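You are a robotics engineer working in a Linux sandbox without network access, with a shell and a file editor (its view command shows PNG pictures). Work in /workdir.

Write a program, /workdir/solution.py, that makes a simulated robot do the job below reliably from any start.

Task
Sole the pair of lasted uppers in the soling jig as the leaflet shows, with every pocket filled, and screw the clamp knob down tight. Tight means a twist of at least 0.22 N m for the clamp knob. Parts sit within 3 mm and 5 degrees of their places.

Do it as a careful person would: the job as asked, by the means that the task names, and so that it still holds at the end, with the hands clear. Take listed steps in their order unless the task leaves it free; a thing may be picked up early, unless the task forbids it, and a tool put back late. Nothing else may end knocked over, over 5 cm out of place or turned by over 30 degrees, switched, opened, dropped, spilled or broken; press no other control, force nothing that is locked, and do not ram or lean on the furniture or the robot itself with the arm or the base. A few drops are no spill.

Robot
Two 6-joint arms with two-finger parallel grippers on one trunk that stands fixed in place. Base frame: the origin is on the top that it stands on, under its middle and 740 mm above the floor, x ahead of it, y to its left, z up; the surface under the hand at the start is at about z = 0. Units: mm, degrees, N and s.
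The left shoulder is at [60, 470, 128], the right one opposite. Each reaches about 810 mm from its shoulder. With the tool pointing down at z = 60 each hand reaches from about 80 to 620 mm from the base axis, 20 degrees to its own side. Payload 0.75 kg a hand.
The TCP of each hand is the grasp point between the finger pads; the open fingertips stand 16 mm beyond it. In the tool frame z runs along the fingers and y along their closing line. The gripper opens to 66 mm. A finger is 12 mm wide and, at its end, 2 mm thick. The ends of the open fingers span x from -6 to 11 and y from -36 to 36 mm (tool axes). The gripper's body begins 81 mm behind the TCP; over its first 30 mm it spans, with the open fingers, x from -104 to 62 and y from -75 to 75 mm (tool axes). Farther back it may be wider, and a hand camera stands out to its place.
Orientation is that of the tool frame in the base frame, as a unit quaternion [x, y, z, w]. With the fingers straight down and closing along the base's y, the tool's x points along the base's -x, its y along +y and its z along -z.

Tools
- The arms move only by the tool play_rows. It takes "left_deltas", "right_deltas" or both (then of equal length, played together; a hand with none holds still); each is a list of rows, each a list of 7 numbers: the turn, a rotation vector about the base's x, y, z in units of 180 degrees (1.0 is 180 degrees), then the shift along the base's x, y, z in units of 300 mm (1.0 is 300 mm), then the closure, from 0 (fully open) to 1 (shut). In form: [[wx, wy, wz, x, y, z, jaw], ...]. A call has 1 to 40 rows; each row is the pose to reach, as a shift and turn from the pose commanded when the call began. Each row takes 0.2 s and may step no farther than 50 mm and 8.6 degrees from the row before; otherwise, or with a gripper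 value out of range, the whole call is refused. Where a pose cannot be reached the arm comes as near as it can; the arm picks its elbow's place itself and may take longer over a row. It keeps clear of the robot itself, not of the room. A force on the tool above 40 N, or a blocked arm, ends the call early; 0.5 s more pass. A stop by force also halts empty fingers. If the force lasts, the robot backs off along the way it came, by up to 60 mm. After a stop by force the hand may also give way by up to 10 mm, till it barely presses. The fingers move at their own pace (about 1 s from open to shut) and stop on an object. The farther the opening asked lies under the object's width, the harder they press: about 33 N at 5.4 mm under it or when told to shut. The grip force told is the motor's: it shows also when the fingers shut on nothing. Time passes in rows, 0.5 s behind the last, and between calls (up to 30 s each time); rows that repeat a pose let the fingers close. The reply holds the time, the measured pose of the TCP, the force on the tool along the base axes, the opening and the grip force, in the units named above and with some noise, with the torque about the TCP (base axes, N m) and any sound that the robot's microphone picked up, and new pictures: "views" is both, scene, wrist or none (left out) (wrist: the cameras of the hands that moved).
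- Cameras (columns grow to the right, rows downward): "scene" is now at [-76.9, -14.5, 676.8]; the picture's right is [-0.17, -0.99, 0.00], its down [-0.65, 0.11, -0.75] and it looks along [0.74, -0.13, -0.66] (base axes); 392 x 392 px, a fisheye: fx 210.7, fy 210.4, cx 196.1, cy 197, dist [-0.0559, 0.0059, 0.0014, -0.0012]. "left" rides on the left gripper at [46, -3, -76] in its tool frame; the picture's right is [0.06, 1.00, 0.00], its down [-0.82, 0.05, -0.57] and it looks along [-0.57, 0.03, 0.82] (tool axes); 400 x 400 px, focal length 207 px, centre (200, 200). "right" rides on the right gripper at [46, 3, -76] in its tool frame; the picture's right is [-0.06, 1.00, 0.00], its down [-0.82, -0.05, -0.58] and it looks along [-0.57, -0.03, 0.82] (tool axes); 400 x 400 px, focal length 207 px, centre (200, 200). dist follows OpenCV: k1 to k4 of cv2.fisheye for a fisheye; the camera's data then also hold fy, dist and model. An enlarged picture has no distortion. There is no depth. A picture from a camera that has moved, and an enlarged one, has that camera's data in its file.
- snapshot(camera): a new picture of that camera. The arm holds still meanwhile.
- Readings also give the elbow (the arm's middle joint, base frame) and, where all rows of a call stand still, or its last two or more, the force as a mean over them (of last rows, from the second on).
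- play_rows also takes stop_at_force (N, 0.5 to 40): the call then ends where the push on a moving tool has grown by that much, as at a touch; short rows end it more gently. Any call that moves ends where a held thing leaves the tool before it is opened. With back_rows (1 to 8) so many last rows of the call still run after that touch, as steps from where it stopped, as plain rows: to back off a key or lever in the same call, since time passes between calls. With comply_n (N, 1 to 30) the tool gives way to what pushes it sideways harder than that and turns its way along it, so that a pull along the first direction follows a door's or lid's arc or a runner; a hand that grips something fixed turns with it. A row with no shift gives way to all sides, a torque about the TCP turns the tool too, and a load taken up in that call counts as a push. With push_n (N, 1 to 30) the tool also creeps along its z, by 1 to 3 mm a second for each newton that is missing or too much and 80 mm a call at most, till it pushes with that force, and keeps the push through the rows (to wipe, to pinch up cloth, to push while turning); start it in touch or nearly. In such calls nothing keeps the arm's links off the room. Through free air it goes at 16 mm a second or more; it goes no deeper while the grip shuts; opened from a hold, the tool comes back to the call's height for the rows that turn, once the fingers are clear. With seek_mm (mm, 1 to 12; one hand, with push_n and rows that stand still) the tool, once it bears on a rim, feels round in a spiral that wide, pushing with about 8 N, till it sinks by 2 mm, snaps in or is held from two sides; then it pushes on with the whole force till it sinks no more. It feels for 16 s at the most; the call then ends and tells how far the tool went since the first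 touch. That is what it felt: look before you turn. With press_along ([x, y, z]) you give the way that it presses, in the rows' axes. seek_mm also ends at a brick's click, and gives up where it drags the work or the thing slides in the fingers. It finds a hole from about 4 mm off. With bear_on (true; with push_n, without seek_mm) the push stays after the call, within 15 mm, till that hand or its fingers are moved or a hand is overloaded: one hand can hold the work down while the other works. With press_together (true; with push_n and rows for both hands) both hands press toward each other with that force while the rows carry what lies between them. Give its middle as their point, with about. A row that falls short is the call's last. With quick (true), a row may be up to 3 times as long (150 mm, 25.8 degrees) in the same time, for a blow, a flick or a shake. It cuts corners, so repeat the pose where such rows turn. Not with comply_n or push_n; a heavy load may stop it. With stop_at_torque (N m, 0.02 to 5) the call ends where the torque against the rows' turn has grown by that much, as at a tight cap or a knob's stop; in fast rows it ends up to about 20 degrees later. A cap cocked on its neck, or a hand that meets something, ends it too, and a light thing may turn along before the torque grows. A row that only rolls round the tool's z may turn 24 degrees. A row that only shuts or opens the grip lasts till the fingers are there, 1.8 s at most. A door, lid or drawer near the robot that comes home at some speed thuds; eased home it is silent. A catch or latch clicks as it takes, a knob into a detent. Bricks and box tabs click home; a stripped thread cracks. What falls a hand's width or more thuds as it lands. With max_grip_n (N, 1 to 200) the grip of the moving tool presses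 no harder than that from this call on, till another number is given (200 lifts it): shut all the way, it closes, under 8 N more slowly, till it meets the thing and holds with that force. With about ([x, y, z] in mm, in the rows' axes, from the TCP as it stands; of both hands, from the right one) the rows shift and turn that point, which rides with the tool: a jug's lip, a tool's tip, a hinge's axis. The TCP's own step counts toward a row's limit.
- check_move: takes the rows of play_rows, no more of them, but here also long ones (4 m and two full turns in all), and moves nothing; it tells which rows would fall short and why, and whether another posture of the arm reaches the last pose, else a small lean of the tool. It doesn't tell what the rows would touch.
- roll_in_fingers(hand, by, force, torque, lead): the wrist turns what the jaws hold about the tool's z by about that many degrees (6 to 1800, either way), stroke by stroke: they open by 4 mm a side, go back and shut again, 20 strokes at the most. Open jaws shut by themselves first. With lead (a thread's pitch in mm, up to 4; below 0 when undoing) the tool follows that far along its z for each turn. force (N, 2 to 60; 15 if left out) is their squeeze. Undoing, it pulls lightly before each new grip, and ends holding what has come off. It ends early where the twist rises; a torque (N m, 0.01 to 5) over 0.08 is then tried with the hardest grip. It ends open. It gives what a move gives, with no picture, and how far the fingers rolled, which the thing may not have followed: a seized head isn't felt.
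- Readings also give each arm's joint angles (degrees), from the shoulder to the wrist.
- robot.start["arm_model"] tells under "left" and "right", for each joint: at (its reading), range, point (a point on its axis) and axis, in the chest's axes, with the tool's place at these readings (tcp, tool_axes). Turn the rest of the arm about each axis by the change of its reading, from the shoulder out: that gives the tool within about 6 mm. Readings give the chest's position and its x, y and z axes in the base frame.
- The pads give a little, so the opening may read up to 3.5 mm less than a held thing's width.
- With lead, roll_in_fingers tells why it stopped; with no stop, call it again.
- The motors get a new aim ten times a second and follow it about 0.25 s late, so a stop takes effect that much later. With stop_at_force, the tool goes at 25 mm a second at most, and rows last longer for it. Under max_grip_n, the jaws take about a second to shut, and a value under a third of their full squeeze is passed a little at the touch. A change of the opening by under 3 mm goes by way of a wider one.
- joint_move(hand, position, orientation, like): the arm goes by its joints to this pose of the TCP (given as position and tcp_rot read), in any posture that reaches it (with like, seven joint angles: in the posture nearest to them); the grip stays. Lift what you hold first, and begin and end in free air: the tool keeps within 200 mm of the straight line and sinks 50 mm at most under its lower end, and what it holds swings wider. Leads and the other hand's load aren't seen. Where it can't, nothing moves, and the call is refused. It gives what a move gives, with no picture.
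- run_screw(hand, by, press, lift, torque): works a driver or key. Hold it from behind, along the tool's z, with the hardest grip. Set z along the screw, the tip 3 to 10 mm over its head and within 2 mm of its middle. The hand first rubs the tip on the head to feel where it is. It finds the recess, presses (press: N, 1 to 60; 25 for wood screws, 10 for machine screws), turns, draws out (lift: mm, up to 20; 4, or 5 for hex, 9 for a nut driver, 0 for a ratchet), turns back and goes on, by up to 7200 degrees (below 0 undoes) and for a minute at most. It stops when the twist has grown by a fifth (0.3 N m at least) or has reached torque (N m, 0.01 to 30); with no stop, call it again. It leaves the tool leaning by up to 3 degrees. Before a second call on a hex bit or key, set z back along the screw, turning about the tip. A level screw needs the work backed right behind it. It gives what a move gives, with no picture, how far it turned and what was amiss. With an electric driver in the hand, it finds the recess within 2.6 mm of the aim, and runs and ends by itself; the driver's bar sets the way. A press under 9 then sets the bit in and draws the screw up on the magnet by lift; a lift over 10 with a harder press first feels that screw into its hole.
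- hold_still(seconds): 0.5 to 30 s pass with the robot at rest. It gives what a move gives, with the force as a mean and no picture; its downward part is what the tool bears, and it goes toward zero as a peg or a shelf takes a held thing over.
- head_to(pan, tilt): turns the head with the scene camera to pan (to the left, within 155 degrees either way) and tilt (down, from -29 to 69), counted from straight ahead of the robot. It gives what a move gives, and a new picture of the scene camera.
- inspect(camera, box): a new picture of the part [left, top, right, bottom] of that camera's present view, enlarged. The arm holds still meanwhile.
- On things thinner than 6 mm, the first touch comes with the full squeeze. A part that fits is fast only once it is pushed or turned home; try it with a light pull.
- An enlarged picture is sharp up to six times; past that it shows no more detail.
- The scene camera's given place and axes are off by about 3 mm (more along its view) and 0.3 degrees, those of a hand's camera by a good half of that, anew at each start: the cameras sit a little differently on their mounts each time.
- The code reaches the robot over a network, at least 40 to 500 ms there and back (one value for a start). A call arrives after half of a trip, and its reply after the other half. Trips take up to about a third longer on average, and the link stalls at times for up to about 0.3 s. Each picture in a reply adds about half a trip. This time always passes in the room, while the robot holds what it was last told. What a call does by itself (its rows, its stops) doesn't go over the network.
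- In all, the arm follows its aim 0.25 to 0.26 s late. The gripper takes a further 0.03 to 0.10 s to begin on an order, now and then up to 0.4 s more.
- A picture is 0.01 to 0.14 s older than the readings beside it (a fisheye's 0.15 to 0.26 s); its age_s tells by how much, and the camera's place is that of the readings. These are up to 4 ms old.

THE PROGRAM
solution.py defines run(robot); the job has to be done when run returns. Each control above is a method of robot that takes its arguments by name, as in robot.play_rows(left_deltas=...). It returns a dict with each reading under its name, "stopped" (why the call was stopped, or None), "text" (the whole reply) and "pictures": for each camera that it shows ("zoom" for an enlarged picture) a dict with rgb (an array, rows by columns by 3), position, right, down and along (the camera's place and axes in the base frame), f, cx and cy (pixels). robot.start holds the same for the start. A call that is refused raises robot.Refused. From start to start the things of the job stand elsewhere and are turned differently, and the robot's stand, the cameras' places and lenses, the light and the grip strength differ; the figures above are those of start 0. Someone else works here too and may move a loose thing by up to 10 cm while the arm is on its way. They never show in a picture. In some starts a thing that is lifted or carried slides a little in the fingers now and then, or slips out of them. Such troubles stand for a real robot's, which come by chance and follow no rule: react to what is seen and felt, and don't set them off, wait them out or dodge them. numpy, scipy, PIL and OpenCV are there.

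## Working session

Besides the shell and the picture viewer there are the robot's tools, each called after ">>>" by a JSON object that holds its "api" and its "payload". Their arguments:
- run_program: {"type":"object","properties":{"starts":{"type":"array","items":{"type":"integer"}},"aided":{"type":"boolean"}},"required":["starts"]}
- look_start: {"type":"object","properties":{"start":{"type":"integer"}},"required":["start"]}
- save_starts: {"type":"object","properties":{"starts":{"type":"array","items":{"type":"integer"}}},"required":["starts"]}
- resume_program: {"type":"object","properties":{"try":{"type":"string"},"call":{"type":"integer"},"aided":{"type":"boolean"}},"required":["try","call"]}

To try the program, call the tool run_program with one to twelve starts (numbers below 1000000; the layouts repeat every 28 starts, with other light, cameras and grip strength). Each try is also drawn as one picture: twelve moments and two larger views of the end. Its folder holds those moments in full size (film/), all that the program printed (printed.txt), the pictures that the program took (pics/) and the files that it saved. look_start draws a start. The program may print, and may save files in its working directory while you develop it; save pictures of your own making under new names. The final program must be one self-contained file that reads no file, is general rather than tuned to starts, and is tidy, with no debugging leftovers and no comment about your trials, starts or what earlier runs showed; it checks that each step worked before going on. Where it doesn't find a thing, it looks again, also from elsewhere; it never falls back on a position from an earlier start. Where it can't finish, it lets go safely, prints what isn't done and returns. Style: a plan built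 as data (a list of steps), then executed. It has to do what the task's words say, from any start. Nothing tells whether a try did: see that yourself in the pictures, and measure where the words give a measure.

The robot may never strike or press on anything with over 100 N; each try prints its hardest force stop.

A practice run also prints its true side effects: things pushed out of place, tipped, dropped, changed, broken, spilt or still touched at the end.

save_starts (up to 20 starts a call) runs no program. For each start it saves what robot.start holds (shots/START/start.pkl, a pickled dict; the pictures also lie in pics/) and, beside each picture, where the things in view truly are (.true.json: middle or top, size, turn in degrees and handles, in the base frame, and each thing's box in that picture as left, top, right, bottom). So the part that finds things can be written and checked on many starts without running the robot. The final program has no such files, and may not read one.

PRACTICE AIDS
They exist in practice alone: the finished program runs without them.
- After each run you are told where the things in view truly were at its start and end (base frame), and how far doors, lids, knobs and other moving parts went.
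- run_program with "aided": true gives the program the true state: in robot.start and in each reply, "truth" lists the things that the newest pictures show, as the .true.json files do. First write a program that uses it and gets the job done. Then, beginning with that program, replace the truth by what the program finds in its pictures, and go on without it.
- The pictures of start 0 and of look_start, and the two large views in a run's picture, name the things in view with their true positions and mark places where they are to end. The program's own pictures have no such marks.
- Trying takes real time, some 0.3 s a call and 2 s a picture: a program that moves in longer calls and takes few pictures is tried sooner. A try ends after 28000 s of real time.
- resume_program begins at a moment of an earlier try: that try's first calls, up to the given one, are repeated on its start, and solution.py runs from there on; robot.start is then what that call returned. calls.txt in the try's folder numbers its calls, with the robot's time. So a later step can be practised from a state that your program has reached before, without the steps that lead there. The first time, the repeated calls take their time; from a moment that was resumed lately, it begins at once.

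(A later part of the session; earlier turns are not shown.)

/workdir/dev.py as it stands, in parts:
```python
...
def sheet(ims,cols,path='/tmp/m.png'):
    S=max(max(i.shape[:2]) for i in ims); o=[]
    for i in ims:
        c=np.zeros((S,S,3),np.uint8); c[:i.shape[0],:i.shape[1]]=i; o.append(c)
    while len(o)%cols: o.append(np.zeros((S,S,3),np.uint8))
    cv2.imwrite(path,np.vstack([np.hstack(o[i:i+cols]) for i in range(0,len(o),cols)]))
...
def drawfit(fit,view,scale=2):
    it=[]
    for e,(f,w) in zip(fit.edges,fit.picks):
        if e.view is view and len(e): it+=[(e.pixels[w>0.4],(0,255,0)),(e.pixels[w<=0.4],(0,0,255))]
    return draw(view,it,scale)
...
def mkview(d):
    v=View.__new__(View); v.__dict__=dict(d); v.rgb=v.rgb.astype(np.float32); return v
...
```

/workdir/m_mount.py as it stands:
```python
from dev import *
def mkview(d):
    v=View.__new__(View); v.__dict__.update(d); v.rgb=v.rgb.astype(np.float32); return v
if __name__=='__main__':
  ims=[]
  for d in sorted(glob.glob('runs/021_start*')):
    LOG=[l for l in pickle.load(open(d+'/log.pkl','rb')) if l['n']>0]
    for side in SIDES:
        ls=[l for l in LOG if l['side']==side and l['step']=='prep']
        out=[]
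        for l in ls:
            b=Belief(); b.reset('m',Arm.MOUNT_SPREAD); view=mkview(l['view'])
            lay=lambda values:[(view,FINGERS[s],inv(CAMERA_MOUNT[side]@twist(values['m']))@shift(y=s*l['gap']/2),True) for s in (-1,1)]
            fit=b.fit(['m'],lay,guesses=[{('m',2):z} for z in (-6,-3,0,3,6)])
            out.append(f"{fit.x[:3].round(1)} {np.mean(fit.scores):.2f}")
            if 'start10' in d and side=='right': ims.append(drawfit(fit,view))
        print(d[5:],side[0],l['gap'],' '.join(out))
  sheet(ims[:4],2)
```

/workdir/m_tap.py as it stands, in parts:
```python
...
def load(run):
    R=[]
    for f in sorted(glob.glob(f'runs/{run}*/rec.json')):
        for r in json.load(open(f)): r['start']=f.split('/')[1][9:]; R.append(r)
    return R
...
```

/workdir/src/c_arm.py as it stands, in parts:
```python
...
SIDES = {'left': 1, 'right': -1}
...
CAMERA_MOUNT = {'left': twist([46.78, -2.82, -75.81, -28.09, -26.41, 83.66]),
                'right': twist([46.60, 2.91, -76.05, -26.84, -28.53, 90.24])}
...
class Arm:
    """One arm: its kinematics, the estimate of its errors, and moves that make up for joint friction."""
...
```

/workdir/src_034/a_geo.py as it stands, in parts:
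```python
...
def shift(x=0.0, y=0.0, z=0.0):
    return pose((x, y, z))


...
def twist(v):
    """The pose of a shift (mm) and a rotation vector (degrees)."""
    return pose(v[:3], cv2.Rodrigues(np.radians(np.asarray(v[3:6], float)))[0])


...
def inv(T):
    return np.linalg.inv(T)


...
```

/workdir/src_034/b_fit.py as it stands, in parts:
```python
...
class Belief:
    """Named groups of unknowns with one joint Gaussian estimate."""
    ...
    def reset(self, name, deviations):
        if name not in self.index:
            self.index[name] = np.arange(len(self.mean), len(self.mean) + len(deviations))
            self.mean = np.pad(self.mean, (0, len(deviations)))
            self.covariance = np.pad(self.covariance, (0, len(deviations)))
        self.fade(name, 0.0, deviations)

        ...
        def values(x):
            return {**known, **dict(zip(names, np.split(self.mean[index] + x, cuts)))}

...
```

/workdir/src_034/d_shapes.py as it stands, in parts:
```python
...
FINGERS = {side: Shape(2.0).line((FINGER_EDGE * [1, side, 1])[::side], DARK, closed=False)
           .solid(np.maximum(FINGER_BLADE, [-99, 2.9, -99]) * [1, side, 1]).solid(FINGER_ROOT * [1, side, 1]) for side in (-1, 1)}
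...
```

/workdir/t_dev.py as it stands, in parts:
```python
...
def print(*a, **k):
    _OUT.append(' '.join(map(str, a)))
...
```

View /tmp/m.png

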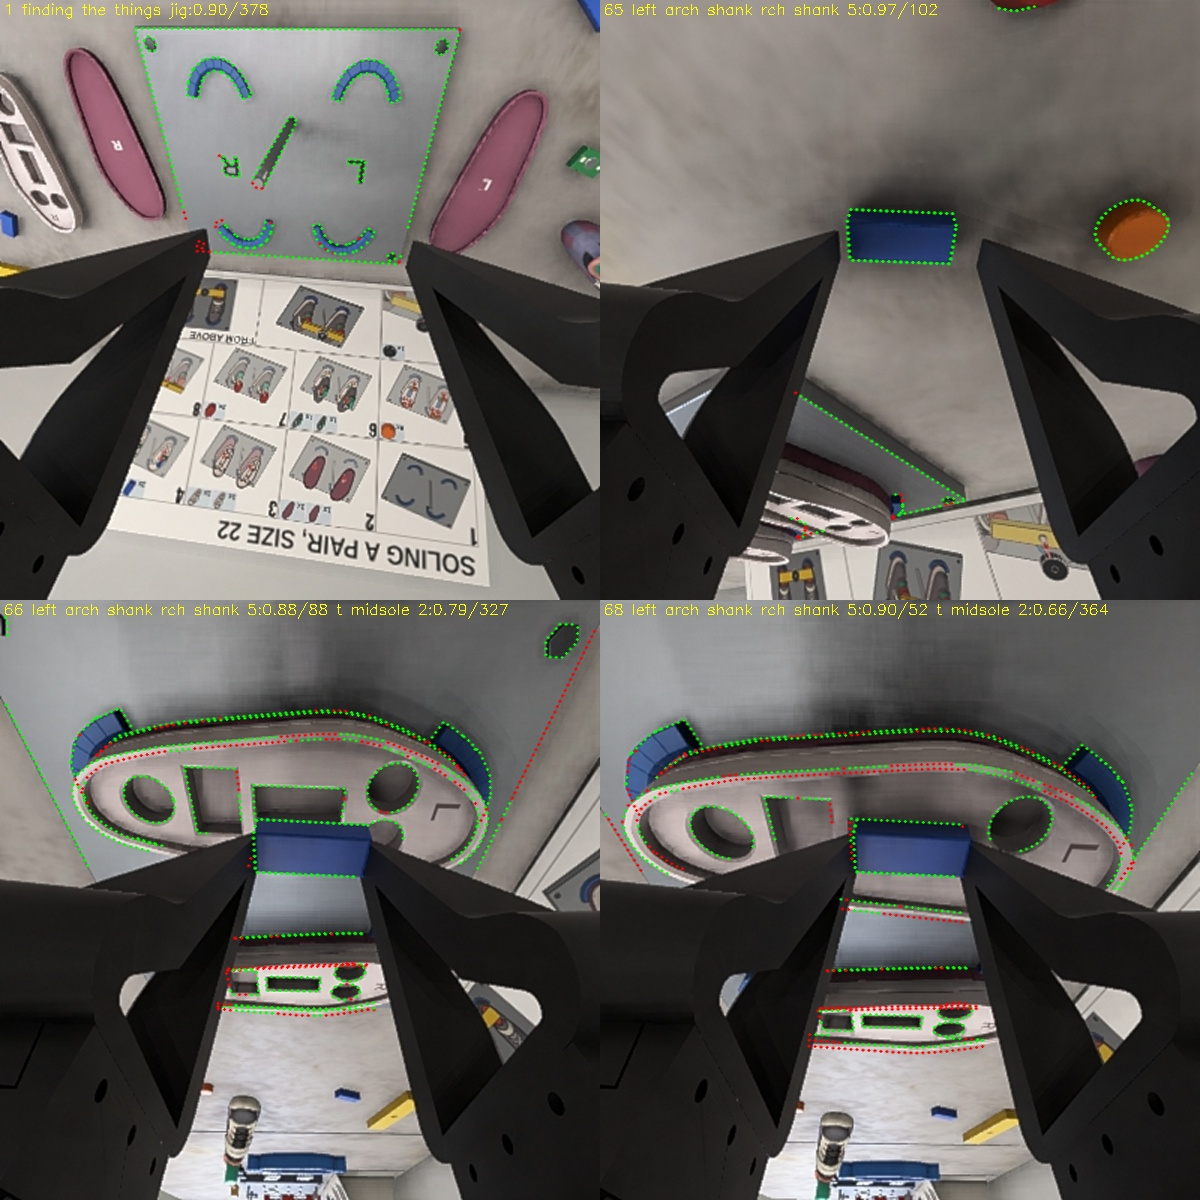

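```bash
cd /workdir && cat > m_mount2.py <<'EOF'
from dev import *
from m_mount import mkview
ims=[]
for d in sorted(glob.glob('runs/038_start*')):
    LOG=[l for l in pickle.load(open(d+'/log.pkl','rb')) if l['n']>0]
    for side in SIDES:
        ls=[l for l in LOG if l['side']==side and l['step']=='finding the things']
        out=[]
        for k,l in enumerate(ls[:3]):
            b=Belief(); b.reset('m',Arm.MOUNT_SPREAD); view=mkview(l['view'])
            lay=lambda values:[(view,FINGERS[s],inv(CAMERA_MOUNT[side]@twist(values['m']))@shift(y=s*l['gap']/2),True) for s in (-1,1)]
            if k==0:
                fit=b.fit(['m'],lay,guesses=[{('m',2):z} for z in (-6,-3,0,3,6)])
                out.append(f"{fit.x[:3].round(1)} {np.round(fit.scores,2)} ||")
                if 'start40' in d: ims.append(drawfit(fit,view))
            fit=b.fit(['m'],lay,guesses=[{('m',2):z,('m',0):x,('m',1):y} for z in (-6,0,6) for x in (-3,0,3) for y in (-3,0,3)])
            out.append(f"{fit.x[:3].round(1)} {np.mean(fit.scores):.2f}")
            if 'start40' in d and k==0: ims.append(drawfit(fit,view))
        print(d[9:],side[0],' '.join(out),flush=True)
sheet(ims[:4],2)
EOF
python m_mount2.py
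```

```text
start28 l [-0.6  0.6  0.2] [0.94 1.  ] || [-0.6  0.6  0.2] 0.97 [-0.6  0.5  0.2] 1.00 [-0.7  0.5  0.2] 1.00
start28 r [-0.3 -2.3 -2.5] [1.   0.98] || [-0.3 -2.3 -2.5] 0.99 [-0.3 -2.3 -2.5] 1.00 [-0.3 -2.3 -2.6] 0.90
start33 l [-0.4  0.1 -2.5] [1.   0.95] || [-0.4  0.1 -2.5] 0.98 [-0.4  0.  -2.5] 0.98 [-0.4  0.  -2.4] 1.00
start33 r [ 1.  -0.9  7.3] [1.   0.99] || [ 1.  -0.9  7.3] 1.00 [ 1.  -0.9  7.3] 0.99 [ 1.1 -0.9  7.3] 0.93
start35 l [ 2.2 -1.1 -2.6] [1.   0.97] || [ 2.2 -1.1 -2.6] 0.98 [ 2.2 -1.1 -2.6] 0.98 [ 2.3 -1.2 -2.7] 0.99
start35 r [ 0.4 -1.1  1.5] [1.   0.99] || [ 0.4 -1.1  1.5] 0.99 [ 0.3 -1.1  1.5] 0.96 [ 0.5 -1.1  1.4] 0.91
start36 l [ 0.8 -1.2  0.5] [1. 1.] || [ 0.8 -1.2  0.5] 1.00 [ 0.8 -1.2  0.4] 0.98 [ 0.7 -1.1  0.4] 0.96
start36 r [-0.8 -0.3  2.2] [0.99 0.99] || [-0.8 -0.3  2.2] 0.99 [-0.8 -0.3  2.2] 0.99 [-0.6 -0.2  2.1] 0.90
start37 l [ 0.6  0.8 -1.6] [0.99 0.95] || [ 0.6  0.8 -1.6] 0.97 [ 0.6  0.8 -1.7] 0.98 [ 0.5  0.8 -1.6] 0.99
start37 r [ 0.7 -0.7  1.4] [0.99 1.  ] || [ 0.7 -0.7  1.4] 0.99 [ 0.6 -0.7  1.4] 0.98 [ 0.7 -0.7  1.3] 0.92
start38 l [-0.3  0.6  1.1] [0.99 0.99] || [-0.3  0.6  1.1] 0.99 [-0.3  0.6  1.1] 0.95 [-0.4  0.5  1.1] 0.98
start38 r [-0.5  0.7 -0.5] [1. 1.] || [-0.5  0.7 -0.5] 1.00 [-0.6  0.7 -0.5] 0.98 [-0.5  0.7 -0.5] 0.92
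start40 l [ 0.7 -3.5  8. ] [0.76 0.87] || [-2.9 -0.9 -1.4] 0.98 [-3.  -0.9 -1.4] 0.98 [-3.1 -0.9 -1.3] 0.99
start40 r [1.  1.6 3.6] [1. 1.] || [1.  1.6 3.6] 1.00 [0.9 1.6 3.6] 0.97 [1.1 1.6 3.6] 0.92
start42 l [-0.6  0.7  0.4] [0.99 0.97] || [-0.6  0.7  0.4] 0.98 [-0.7  0.7  0.4] 0.97 [-0.8  0.7  0.5] 0.98
start42 r [2.1 0.2 0.5] [1.   0.96] || [2.1 0.2 0.5] 0.98 [2.  0.2 0.4] 0.99 [2.2 0.2 0.5] 0.92
start43 l [-0.2  0.2  0.4] [0.97 0.97] || [-0.2  0.2  0.4] 0.97 [-0.2  0.1  0.5] 0.99 [-0.3  0.1  0.5] 0.97
start43 r [ 0.8 -0.6  0.8] [0.98 0.96] || [ 0.8 -0.6  0.8] 0.97 [ 0.7 -0.6  0.8] 0.98 [ 0.8 -0.7  0.8] 0.94
start45 l [ 0.9 -0.1 -0.5] [0.98 1.  ] || [ 0.9 -0.1 -0.5] 0.99 [ 0.8 -0.1 -0.5] 0.94 [ 0.9 -0.2 -0.5] 0.97
start45 r [-1.  -1.3  1.6] [0.99 0.98] || [-1.  -1.3  1.6] 0.99 [-1.  -1.4  1.5] 0.91 [-1.1 -1.4  1.5] 0.94
start46 l [ 1.2 -0.4  0.8] [1.   0.94] || [ 1.2 -0.4  0.8] 0.97 [ 1.1 -0.4  0.9] 0.97 [ 1.1 -0.5  0.9] 0.96
start46 r [ 1.8 -0.6  0.9] [1. 1.] || [ 1.8 -0.6  0.9] 1.00 [ 1.8 -0.6  0.8] 0.99 [ 1.9 -0.6  0.8] 0.93
start47 l [-1.2  0.4 -2.7] [0.99 0.98] || [-1.2  0.4 -2.8] 0.98 [-1.2  0.3 -2.7] 0.97 [-1.2  0.4 -2.7] 0.97
start47 r [-0.4  1.5 -0.2] [1.   0.97] || [-0.4  1.5 -0.2] 0.98 [-0.4  1.5 -0.2] 0.98 [-0.4  1.5 -0.2] 0.90
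```

View /tmp/m.png

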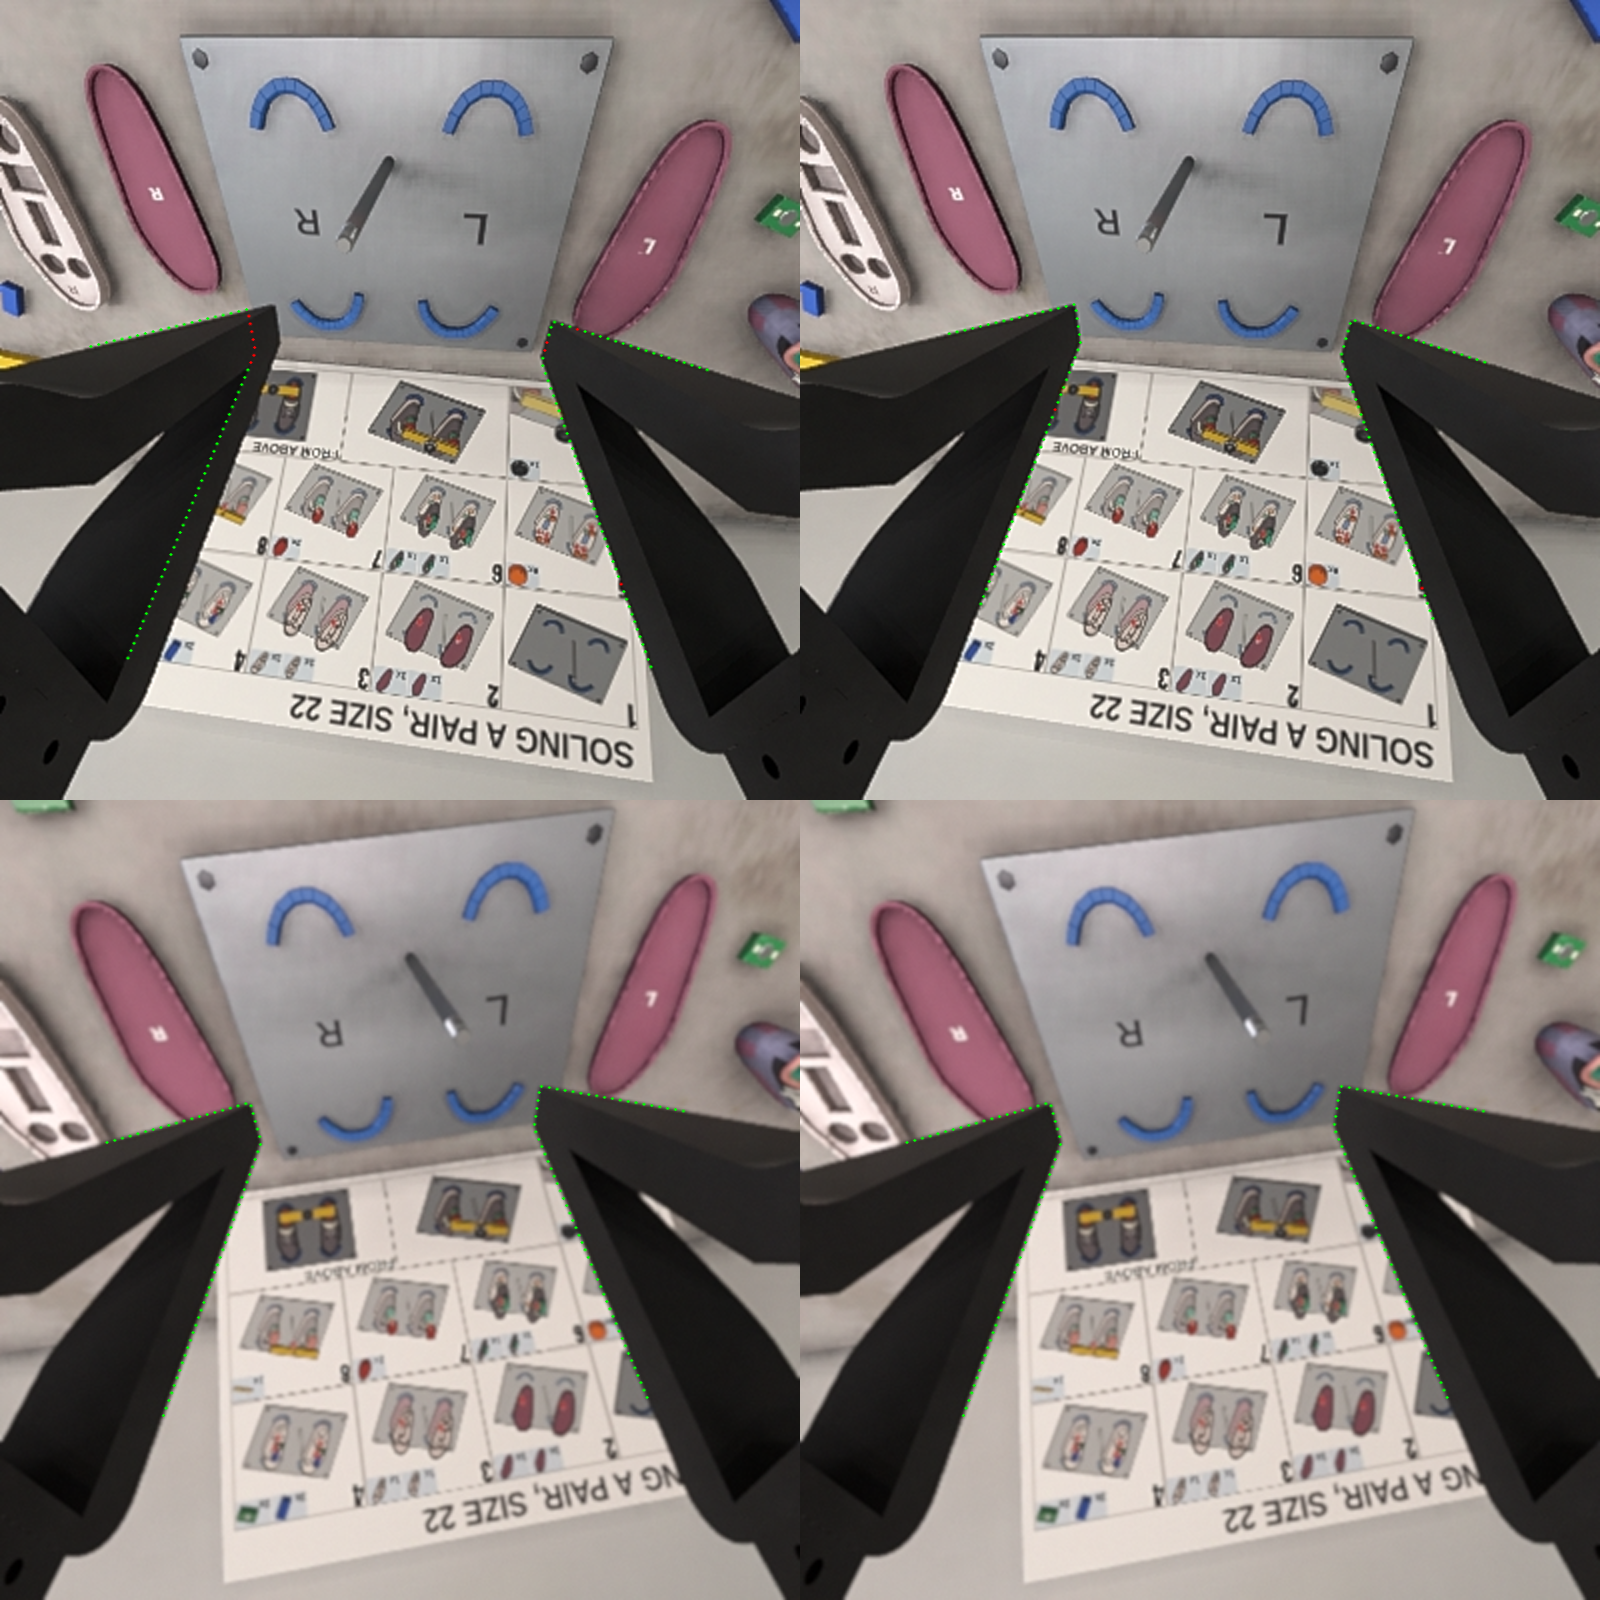

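```bash
cd /workdir && awk '/== left outer pad/{f=1} f{print}' runs/038_start36/out.txt | cut -c1-200 | head -56; python - <<'EOF'
import cv2, numpy as np
ns=(126,134,140,143,144,147)
ims=[cv2.imread(f'runs/038_start36/L{n:03d}.jpg') for n in ns]
cv2.imwrite('/tmp/m.png', np.vstack([np.hstack(ims[:3]),np.hstack(ims[3:])]))
EOF
```

```text
== left outer pad call 222 t 543
  choice cushion pad 8 [196. 413.] left cost 5.2 w 18 lean 6 
  L104 shion pad 8:0.83/38 sur 0.3 arm [ 0. -0. -0.] own [ 0.4 -0.1 -0.  -0.  -0.   2.8]
  L105 shion pad 8:0.79/56 sur 0.5 arm [ 0.   0.  -0.1] own [ 0.2 -0.4 -0.  -0.  -0.  -1.7]
  gap 0.0 -> 16.5 23.5N z 21.4 F [ 0.35 -0.13  5.51]
  L106 shion pad 8:0.66/60 t midsole 2:0.84/386 sur 4.3 arm [0.1 0.9 0.5] own [-1.2  0.4  1.2  0.  -0.  -0. ]
  L107 shion pad 8:0.66/60 t midsole 2:0.84/386 sur 4.3 arm [0.1 0.9 0.5] own [-1.2  0.4  1.1  0.  -0.  -0. ]
  L108 shion pad 8:0.66/60 t midsole 2:0.84/386 sur 4.3 arm [0.1 0.9 0.5] own [-1.2  0.4  1.1  0.  -0.  -0. ]
  L109 shion pad 8:0.63/60 t midsole 2:0.85/386 sur 2.0 arm [ 0.2  0.1 -0. ] own [-0.1 -0.   0.1  0.  -0.  -0. ]
  L110 shion pad 8:0.65/60 t midsole 2:0.85/386 sur 2.1 arm [ 0.2  0.1 -0. ] own [-0.1 -0.   0.2  0.  -0.  -0. ]
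  L111 shion pad 8:0.65/60 t midsole 2:0.85/386 sur 2.1 arm [ 0.2  0.1 -0. ] own [-0.1 -0.   0.2  0.  -0.  -0. ]
  L112 shion pad 8:0.73/36 t midsole 2:0.77/415 sur 3.0 arm [ 0.2  0.1 -0.1] own [ 0.  0. -0. -0.  0. -0.]
   miss [ 1.4 -0.7  3.8 -0.1  0.2 -0.2] proud 0.0 stop 3.8 [ 0.1 -2.   7.4] like 0.74
  gap 22.7 -> 21.9 0.1N z 48.7 F [ 3.85 -5.04  7.57]
  gap 1.0 -> 0.0 15.8N z 57.4 F [-10.05   9.47  -1.64]
   touch -0.7 [-8.6  8.   5.2]
== left inner pad call 243 t 588
  choice cushion pad 10 [222. 264.] left cost 4.4 w 18 lean 6 
  L113 hion pad 10:0.86/38 sur 1.8 arm [-0.3  0.2 -0.5] own [ 0.7 -1.2  0.  -0.  -0.   0.9]
  L114 hion pad 10:0.72/56 sur 0.9 arm [-0.1  0.1 -0.3] own [-0.1 -0.2 -0.  -0.  -0.  -1.5]
  L115 hion pad 10:0.71/56 sur 0.8 arm [-0.1  0.1 -0.3] own [-0.1 -0.2 -0.  -0.  -0.  -0.3]
  L116 hion pad 10:0.71/56 sur 0.8 arm [-0.1  0.1 -0.3] own [-0.1 -0.2 -0.  -0.  -0.  -0.3]
  gap 0.0 -> 16.8 23.1N z 21.6 F [ 1.78 -1.5   5.14]
  L117 hion pad 10:0.60/62 t midsole 2:0.84/254 sur 3.0 arm [-0.1  0.8  0.6] own [-1.3  0.4 -0.  -0.  -0.   0. ]
  L118 hion pad 10:0.60/62 t midsole 2:0.84/254 sur 2.8 arm [-0.1  0.8  0.6] own [-1.3  0.4 -0.  -0.  -0.   0. ]
  L119 hion pad 10:0.60/62 t midsole 2:0.84/254 sur 2.8 arm [-0.1  0.8  0.6] own [-1.3  0.4 -0.  -0.  -0.   0. ]
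  L120 hion pad 10:0.55/60 t midsole 2:0.81/226 sur 3.5 arm [ 0.5  0.1 -0. ] own [-0.1 -0.2  0.5 -0.  -0.  -0. ]
  L121 hion pad 10:0.55/60 t midsole 2:0.81/226 sur 3.5 arm [ 0.5  0.1 -0. ] own [-0.1 -0.2  0.5 -0.  -0.  -0. ]
  L122 hion pad 10:0.55/60 t midsole 2:0.81/226 sur 3.5 arm [ 0.5  0.1 -0. ] own [-0.1 -0.2  0.5 -0.  -0.  -0. ]
  L123 hion pad 10:0.59/60 t midsole 2:0.74/234 sur 2.1 arm [ 0.1  0.  -0.4] own [-0.2 -0.   0.3 -0.  -0.  -0. ]
  L124 hion pad 10:0.59/60 t midsole 2:0.74/234 sur 2.1 arm [ 0.1  0.  -0.4] own [-0.2 -0.   0.3 -0.  -0.  -0. ]
  L125 hion pad 10:0.59/60 t midsole 2:0.74/234 sur 2.1 arm [ 0.1  0.  -0.4] own [-0.2 -0.   0.3 -0.  -0.  -0. ]
   miss [ 1.6 -2.4  7.9 -0.5  0.4  0.3] proud 3.5 stop 4.4 [ 15.8 -16.1   3.4] like 0.92
  L126 hion pad 10:0.54/60 t midsole 2:0.79/241 sur 1.0 arm [-0.1  0.1  0. ] own [-0.1  0.1  0.4 -0.  -0.   0. ]
  L127 hion pad 10:0.54/60 t midsole 2:0.79/241 sur 1.0 arm [-0.1  0.1  0. ] own [-0.1  0.1  0.4 -0.  -0.   0. ]
  L128 hion pad 10:0.54/60 t midsole 2:0.79/241 sur 1.0 arm [-0.1  0.1  0. ] own [-0.1  0.1  0.4 -0.  -0.   0. ]
  L129 hion pad 10:0.61/60 t midsole 2:0.70/231 sur 3.6 arm [ 0.4 -0.   0.2] own [-0. -0.  0. -0.  0.  0.]
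  L130 hion pad 10:0.61/60 t midsole 2:0.70/231 sur 3.6 arm [ 0.4 -0.   0.2] own [-0. -0.  0. -0.  0.  0.]
  L131 hion pad 10:0.61/60 t midsole 2:0.70/231 sur 3.6 arm [ 0.4 -0.   0.2] own [-0. -0.  0. -0.  0.  0.]
   miss [ 0.4 -2.6 11.8 -0.6  0.4 -0.1] proud 8.0 stop 3.7 [ 7.4 -7.8  1. ] like 0.99
  L132 hion pad 10:0.53/60 t midsole 2:0.76/245 sur 1.9 arm [-0.1  0.   0.2] own [-0.1  0.   0.3 -0.  -0.   0. ]
  L133 hion pad 10:0.53/60 t midsole 2:0.76/245 sur 2.0 arm [-0.1  0.   0.2] own [-0.2  0.1  0.3 -0.  -0.   0. ]
  L134 hion pad 10:0.53/60 t midsole 2:0.76/245 sur 2.0 arm [-0.1  0.   0.2] own [-0.2  0.1  0.3 -0.  -0.   0. ]
  L135 hion pad 10:0.62/60 t midsole 2:0.64/230 sur 2.4 arm [ 0.4  0.1 -0. ] own [ 0.  -0.1 -0.1  0.   0.   0. ]
  L136 hion pad 10:0.62/60 t midsole 2:0.64/230 sur 2.4 arm [ 0.4  0.1 -0. ] own [ 0.  -0.1 -0.1  0.   0.   0. ]
  L137 hion pad 10:0.62/60 t midsole 2:0.64/230 sur 2.4 arm [ 0.4  0.1 -0. ] own [ 0.  -0.1 -0.1  0.   0.   0. ]
   miss [ 0.6 -1.2  9.4 -0.4  0.4  0.1] proud 5.9 stop 3.4 [ 10.  -11.1   0.1] like 0.97
  L138 hion pad 10:0.56/60 t midsole 2:0.75/241 sur 2.3 arm [-0.1  0.3  0.1] own [-0.1  0.   0.2 -0.  -0.  -0. ]
  L139 hion pad 10:0.56/60 t midsole 2:0.75/241 sur 2.3 arm [-0.1  0.3  0.1] own [-0.1  0.   0.2 -0.  -0.  -0. ]
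  L140 hion pad 10:0.56/60 t midsole 2:0.75/241 sur 2.3 arm [-0.1  0.3  0.1] own [-0.1  0.   0.2 -0.  -0.  -0. ]
  L141 hion pad 10:0.71/36 t midsole 2:0.60/247 sur 2.8 arm [ 0.4 -0.1 -0.2] own [ 0.  -0.  -0.1 -0.   0.  -0. ]
  L142 hion pad 10:0.71/36 t midsole 2:0.60/247 sur 2.8 arm [ 0.4 -0.1 -0.2] own [ 0.  -0.  -0.1 -0.   0.  -0. ]
  L143 hion pad 10:0.71/36 t midsole 2:0.60/247 sur 2.8 arm [ 0.4 -0.1 -0.2] own [ 0.  -0.  -0.1 -0.   0.  -0. ]
   miss [ 2.8  0.2  3.7 -0.1 -0.   0.1] proud 0.4 stop 3.3 [ 16.1 -17.    1.5] like 0.81
  gap 22.7 -> 22.7 0.0N z 53.2 F [-1.45  1.04 -3.03]
  gap 1.0 -> 0.0 18.0N z 60.8 F [-15.42  16.1   -2.61]
```

View /tmp/m.png

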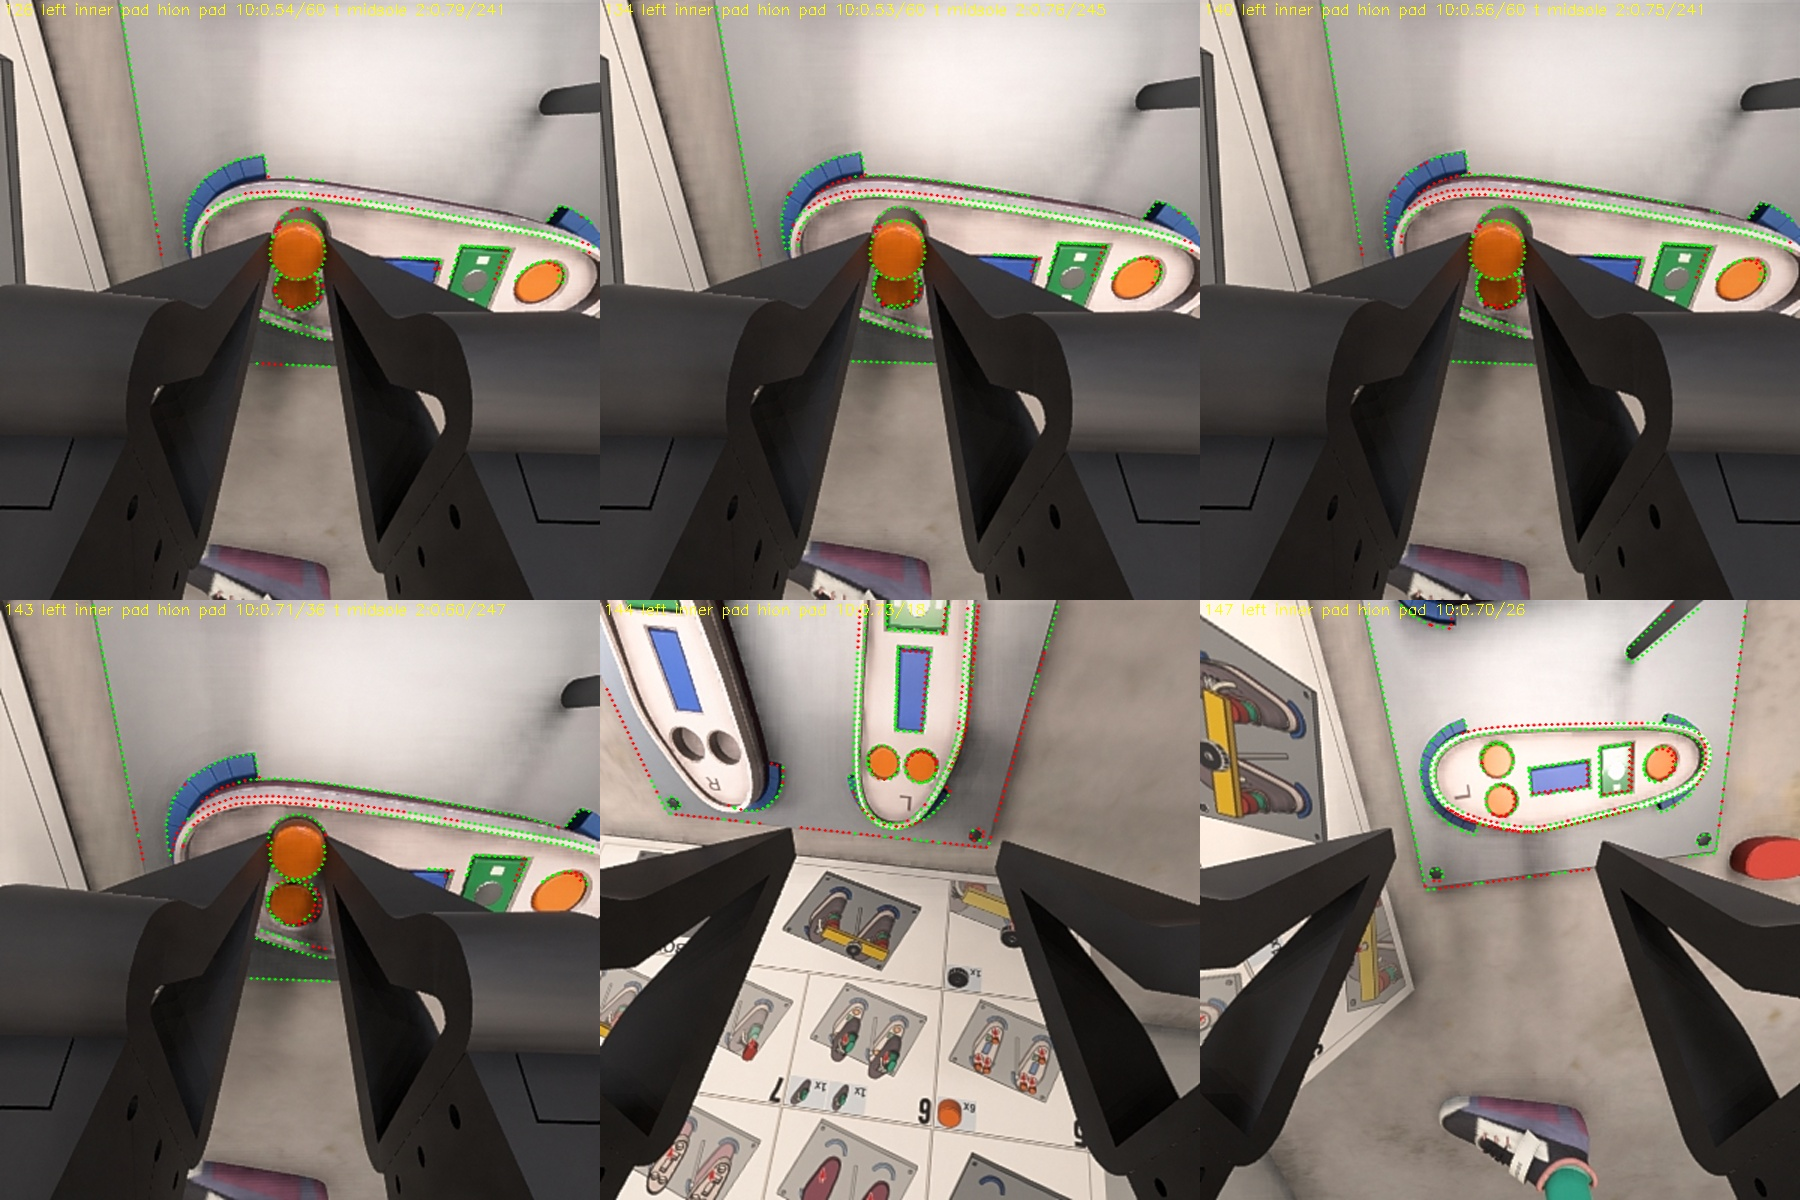

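```bash
cd /workdir && grep -h "   touch" runs/038_start36/out.txt; python - <<'EOF'
import glob,re,numpy as np
rows=[]
for f in sorted(glob.glob('runs/03[248]_start*/out.txt')):
    step=None;k=0
    for l in open(f):
        if l.startswith('=='): step=l[3:l.index(' call')];k=0
        if l.startswith('   touch'):
            v=[float(x) for x in re.findall(r'-?\d+\.?\d*',l)]
            rows.append((f[5:-8],step,k,*v)); k+=1
a=np.array([r[3:] for r in rows]); k=np.array([r[2] for r in rows])
print(len(a), np.percentile(a[k==0,0],[1,5,25,50,75,95,99]))
for r in rows:
    if r[3]>1.4 or r[2]>0 or r[3]<-3: print(r)
EOF
```

```text
   touch -1.4 [ 6.  -6.4  9. ]
   touch -1.2 [-1.6 -1.3  5.5]
   touch 0.4 [-2.6  2.5  7.3]
   touch -0.3 [-0.3 -1.9 11.4]
   touch -0.1 [-3.   4.8  8.3]
   touch -0.7 [-8.6  8.   5.2]
   touch 5.3 [-8.8  9.2 -3.3]
   touch 3.2 [-7.2  7.1 -4.3]
   touch 3.5 [-5.7  6.7 -4.9]
342 [-2.663 -2.3   -1.7   -1.2   -0.7    0.3    1.263]
('032_start5', 'left inner pad', 0, 2.7, -7.5, 6.8, -0.4)
('032_start5', 'left inner pad', 1, -0.5, -4.0, 4.2, 2.8)
('034_start11', 'left inner pad', 0, 4.4, -8.0, 10.8, -3.7)
('034_start11', 'left inner pad', 1, 0.4, -12.8, 18.0, 0.5)
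('038_start36', 'left inner pad', 0, 5.3, -8.8, 9.2, -3.3)
('038_start36', 'left inner pad', 1, 3.2, -7.2, 7.1, -4.3)
('038_start36', 'left inner pad', 2, 3.5, -5.7, 6.7, -4.9)
```

```bash
cd /workdir && cat x_lag.py; ls runs | tail -40 | tr '\n' ' '; for f in runs/037*/out.txt; do echo $f; grep -v "^  L\|^==\|found" $f | head -24 | cut -c1-200; break; done; cat m_fric.py | head -40
```

```text
def _run(robot):
    global VERBOSE
    VERBOSE = False
    job = Job(robot); job.carry_out(PLAN[0]); J = job.scene.jig.pose()
    for arm in job.arms:
        s = SIDES[arm.side]
        for x, y, yaw in ((42, 70, -90), (42, 70, 0), (-25, 75, 0)):
            T = J @ shift(x, y * s, 72) @ turn('z', yaw * s) @ DOWN
            if arm.slack(arm.solve(T)) < 0: continue
            job.travel(arm, T, 18); arm.bias[:] = 0
            for z, st in ((-22, 8), (-32, 0.5), (0, 8), (-22, 8), (-32, 0.5), (-22, 8), (-27, 3), (-32, 0.5)):
                arm.go(shift(z=z) @ T, st, learn=False)
                print('  LAG', arm.side, x, yaw, z, st, arm.joints.round(), arm.heading.astype(int), (arm.joints - arm.aim - arm._lag(arm.joints)).round(2), (arm.pose() - shift(z=z) @ T)[:3, 3].round(1))
            job.rise(arm, 40)
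    job.clear_hands()
034_start14 034_start16 034_start19 034_start2 034_start3 034_start4 034_start6 034_start8 035_start0 035_start1 035_start10 035_start13 035_start14 035_start15 035_start18 035_start19 035_start5 035_start6 035_start8 035_start9 036_start10 036_start18 036_start5 036_start9 037_start10 037_start18 037_start5 037_start9 038_start28 038_start33 038_start35 038_start36 038_start37 038_start38 038_start40 038_start42 038_start43 038_start45 038_start46 038_start47 runs/037_start10/out.txt
END calls 95 t 250.9 real 199
exec(open('m_arm.py').read().split('blocks=')[0])
for s in(0,5,12):
    L=pickle.load(open(f'runs/007_start{s}/log.pkl','rb'))
    for h in('left','right'):
        rows=[];qp=None
        for l in L:
            if h+'_position' not in l: continue
            p,R,q=kin.rd(l,h); qc=kin.ik(h,*l['cmd'][h])
            if qp is not None and qc is not None and np.abs(q-qp).max()>1 and np.abs(q-qc).max()<6: rows.append((q-qc,q-qp,grav(h,q),l['tag']=='jm'))
            qp=q
        E,D,G,JM=map(np.array,zip(*rows)); txt=''
        for j in range(6):
            for jm in(0,1):
              m=(np.abs(D[:,j])>1.0)&(JM==jm); sg=np.sign(D[m,j]); g=G[m,j]
              A=np.c_[np.ones(m.sum()),-sg] if j in(0,5) else np.c_[g,-sg,-sg*np.abs(g)]
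              c=np.linalg.lstsq(A,E[m,j],rcond=None)[0]
              if jm==0: txt+=f' j{j+1}{c}±{np.std(A@c-E[m,j]):.2f}'
              else: txt+=f'/{np.std(A@c-E[m,j]):.2f}'
        print(s,h,txt)
print(G.min(0),G.max(0))
```

```bash
cd /workdir && ls runs/037_start10 | head; grep -h "LAG" runs/037_start*/printed.txt runs/037_start*/out.txt | head -3; grep -c LAG runs/036*/out.txt runs/037*/out.txt; cat runs/037_start10/out.txt | head -5 | cut -c1-200; grep -h LAG runs/036_start10/out.txt runs/036_start9/out.txt| cut -c1-150 | head -50
```

```text
L001.jpg
L002.jpg
L003.jpg
L004.jpg
L005.jpg
L006.jpg
L007.jpg
L008.jpg
L009.jpg
L010.jpg
  LAG left 42 -90 -22 8 [ 54.  35.  71.   3.  73. -37.] [ 1  1  1 -1 -1 -1] [-0.08  0.02 -0.54 -0.07  0.49 -0.28] [ 1.3 -0.2  2.5]
  LAG left 42 -90 -32 0.5 [ 54.  36.  72.   3.  71. -37.] [ 1  1  1 -1 -1  1] [ 0.05  0.02 -0.34 -0.19  0.08 -0.08] [ 1.  -1.   1.5]
  LAG left 42 -90 0 8 [ 54.  34.  70.   3.  76. -37.] [ 1 -1 -1  1  1  1] [ 0.09  0.18 -0.02 -0.21  0.1   0.12] [-0.3  0.3 -1.5]
runs/036_start10/out.txt:0
runs/036_start18/out.txt:0
runs/036_start5/out.txt:0
runs/036_start9/out.txt:0
runs/037_start10/out.txt:48
runs/037_start18/out.txt:48
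runs/037_start5/out.txt:48
runs/037_start9/out.txt:48
== finding the things call 0 t 0
  found: missing [] raised []
  LAG left 42 -90 -22 8 [ 54.  35.  71.   3.  73. -37.] [ 1  1  1 -1 -1 -1] [-0.08  0.02 -0.54 -0.07  0.49 -0.28] [ 1.3 -0.2  2.5]
  LAG left 42 -90 -32 0.5 [ 54.  36.  72.   3.  71. -37.] [ 1  1  1 -1 -1  1] [ 0.05  0.02 -0.34 -0.19  0.08 -0.08] [ 1.  -1.   1.5]
  LAG left 42 -90 0 8 [ 54.  34.  70.   3.  76. -37.] [ 1 -1 -1  1  1  1] [ 0.09  0.18 -0.02 -0.21  0.1   0.12] [-0.3  0.3 -1.5]
```

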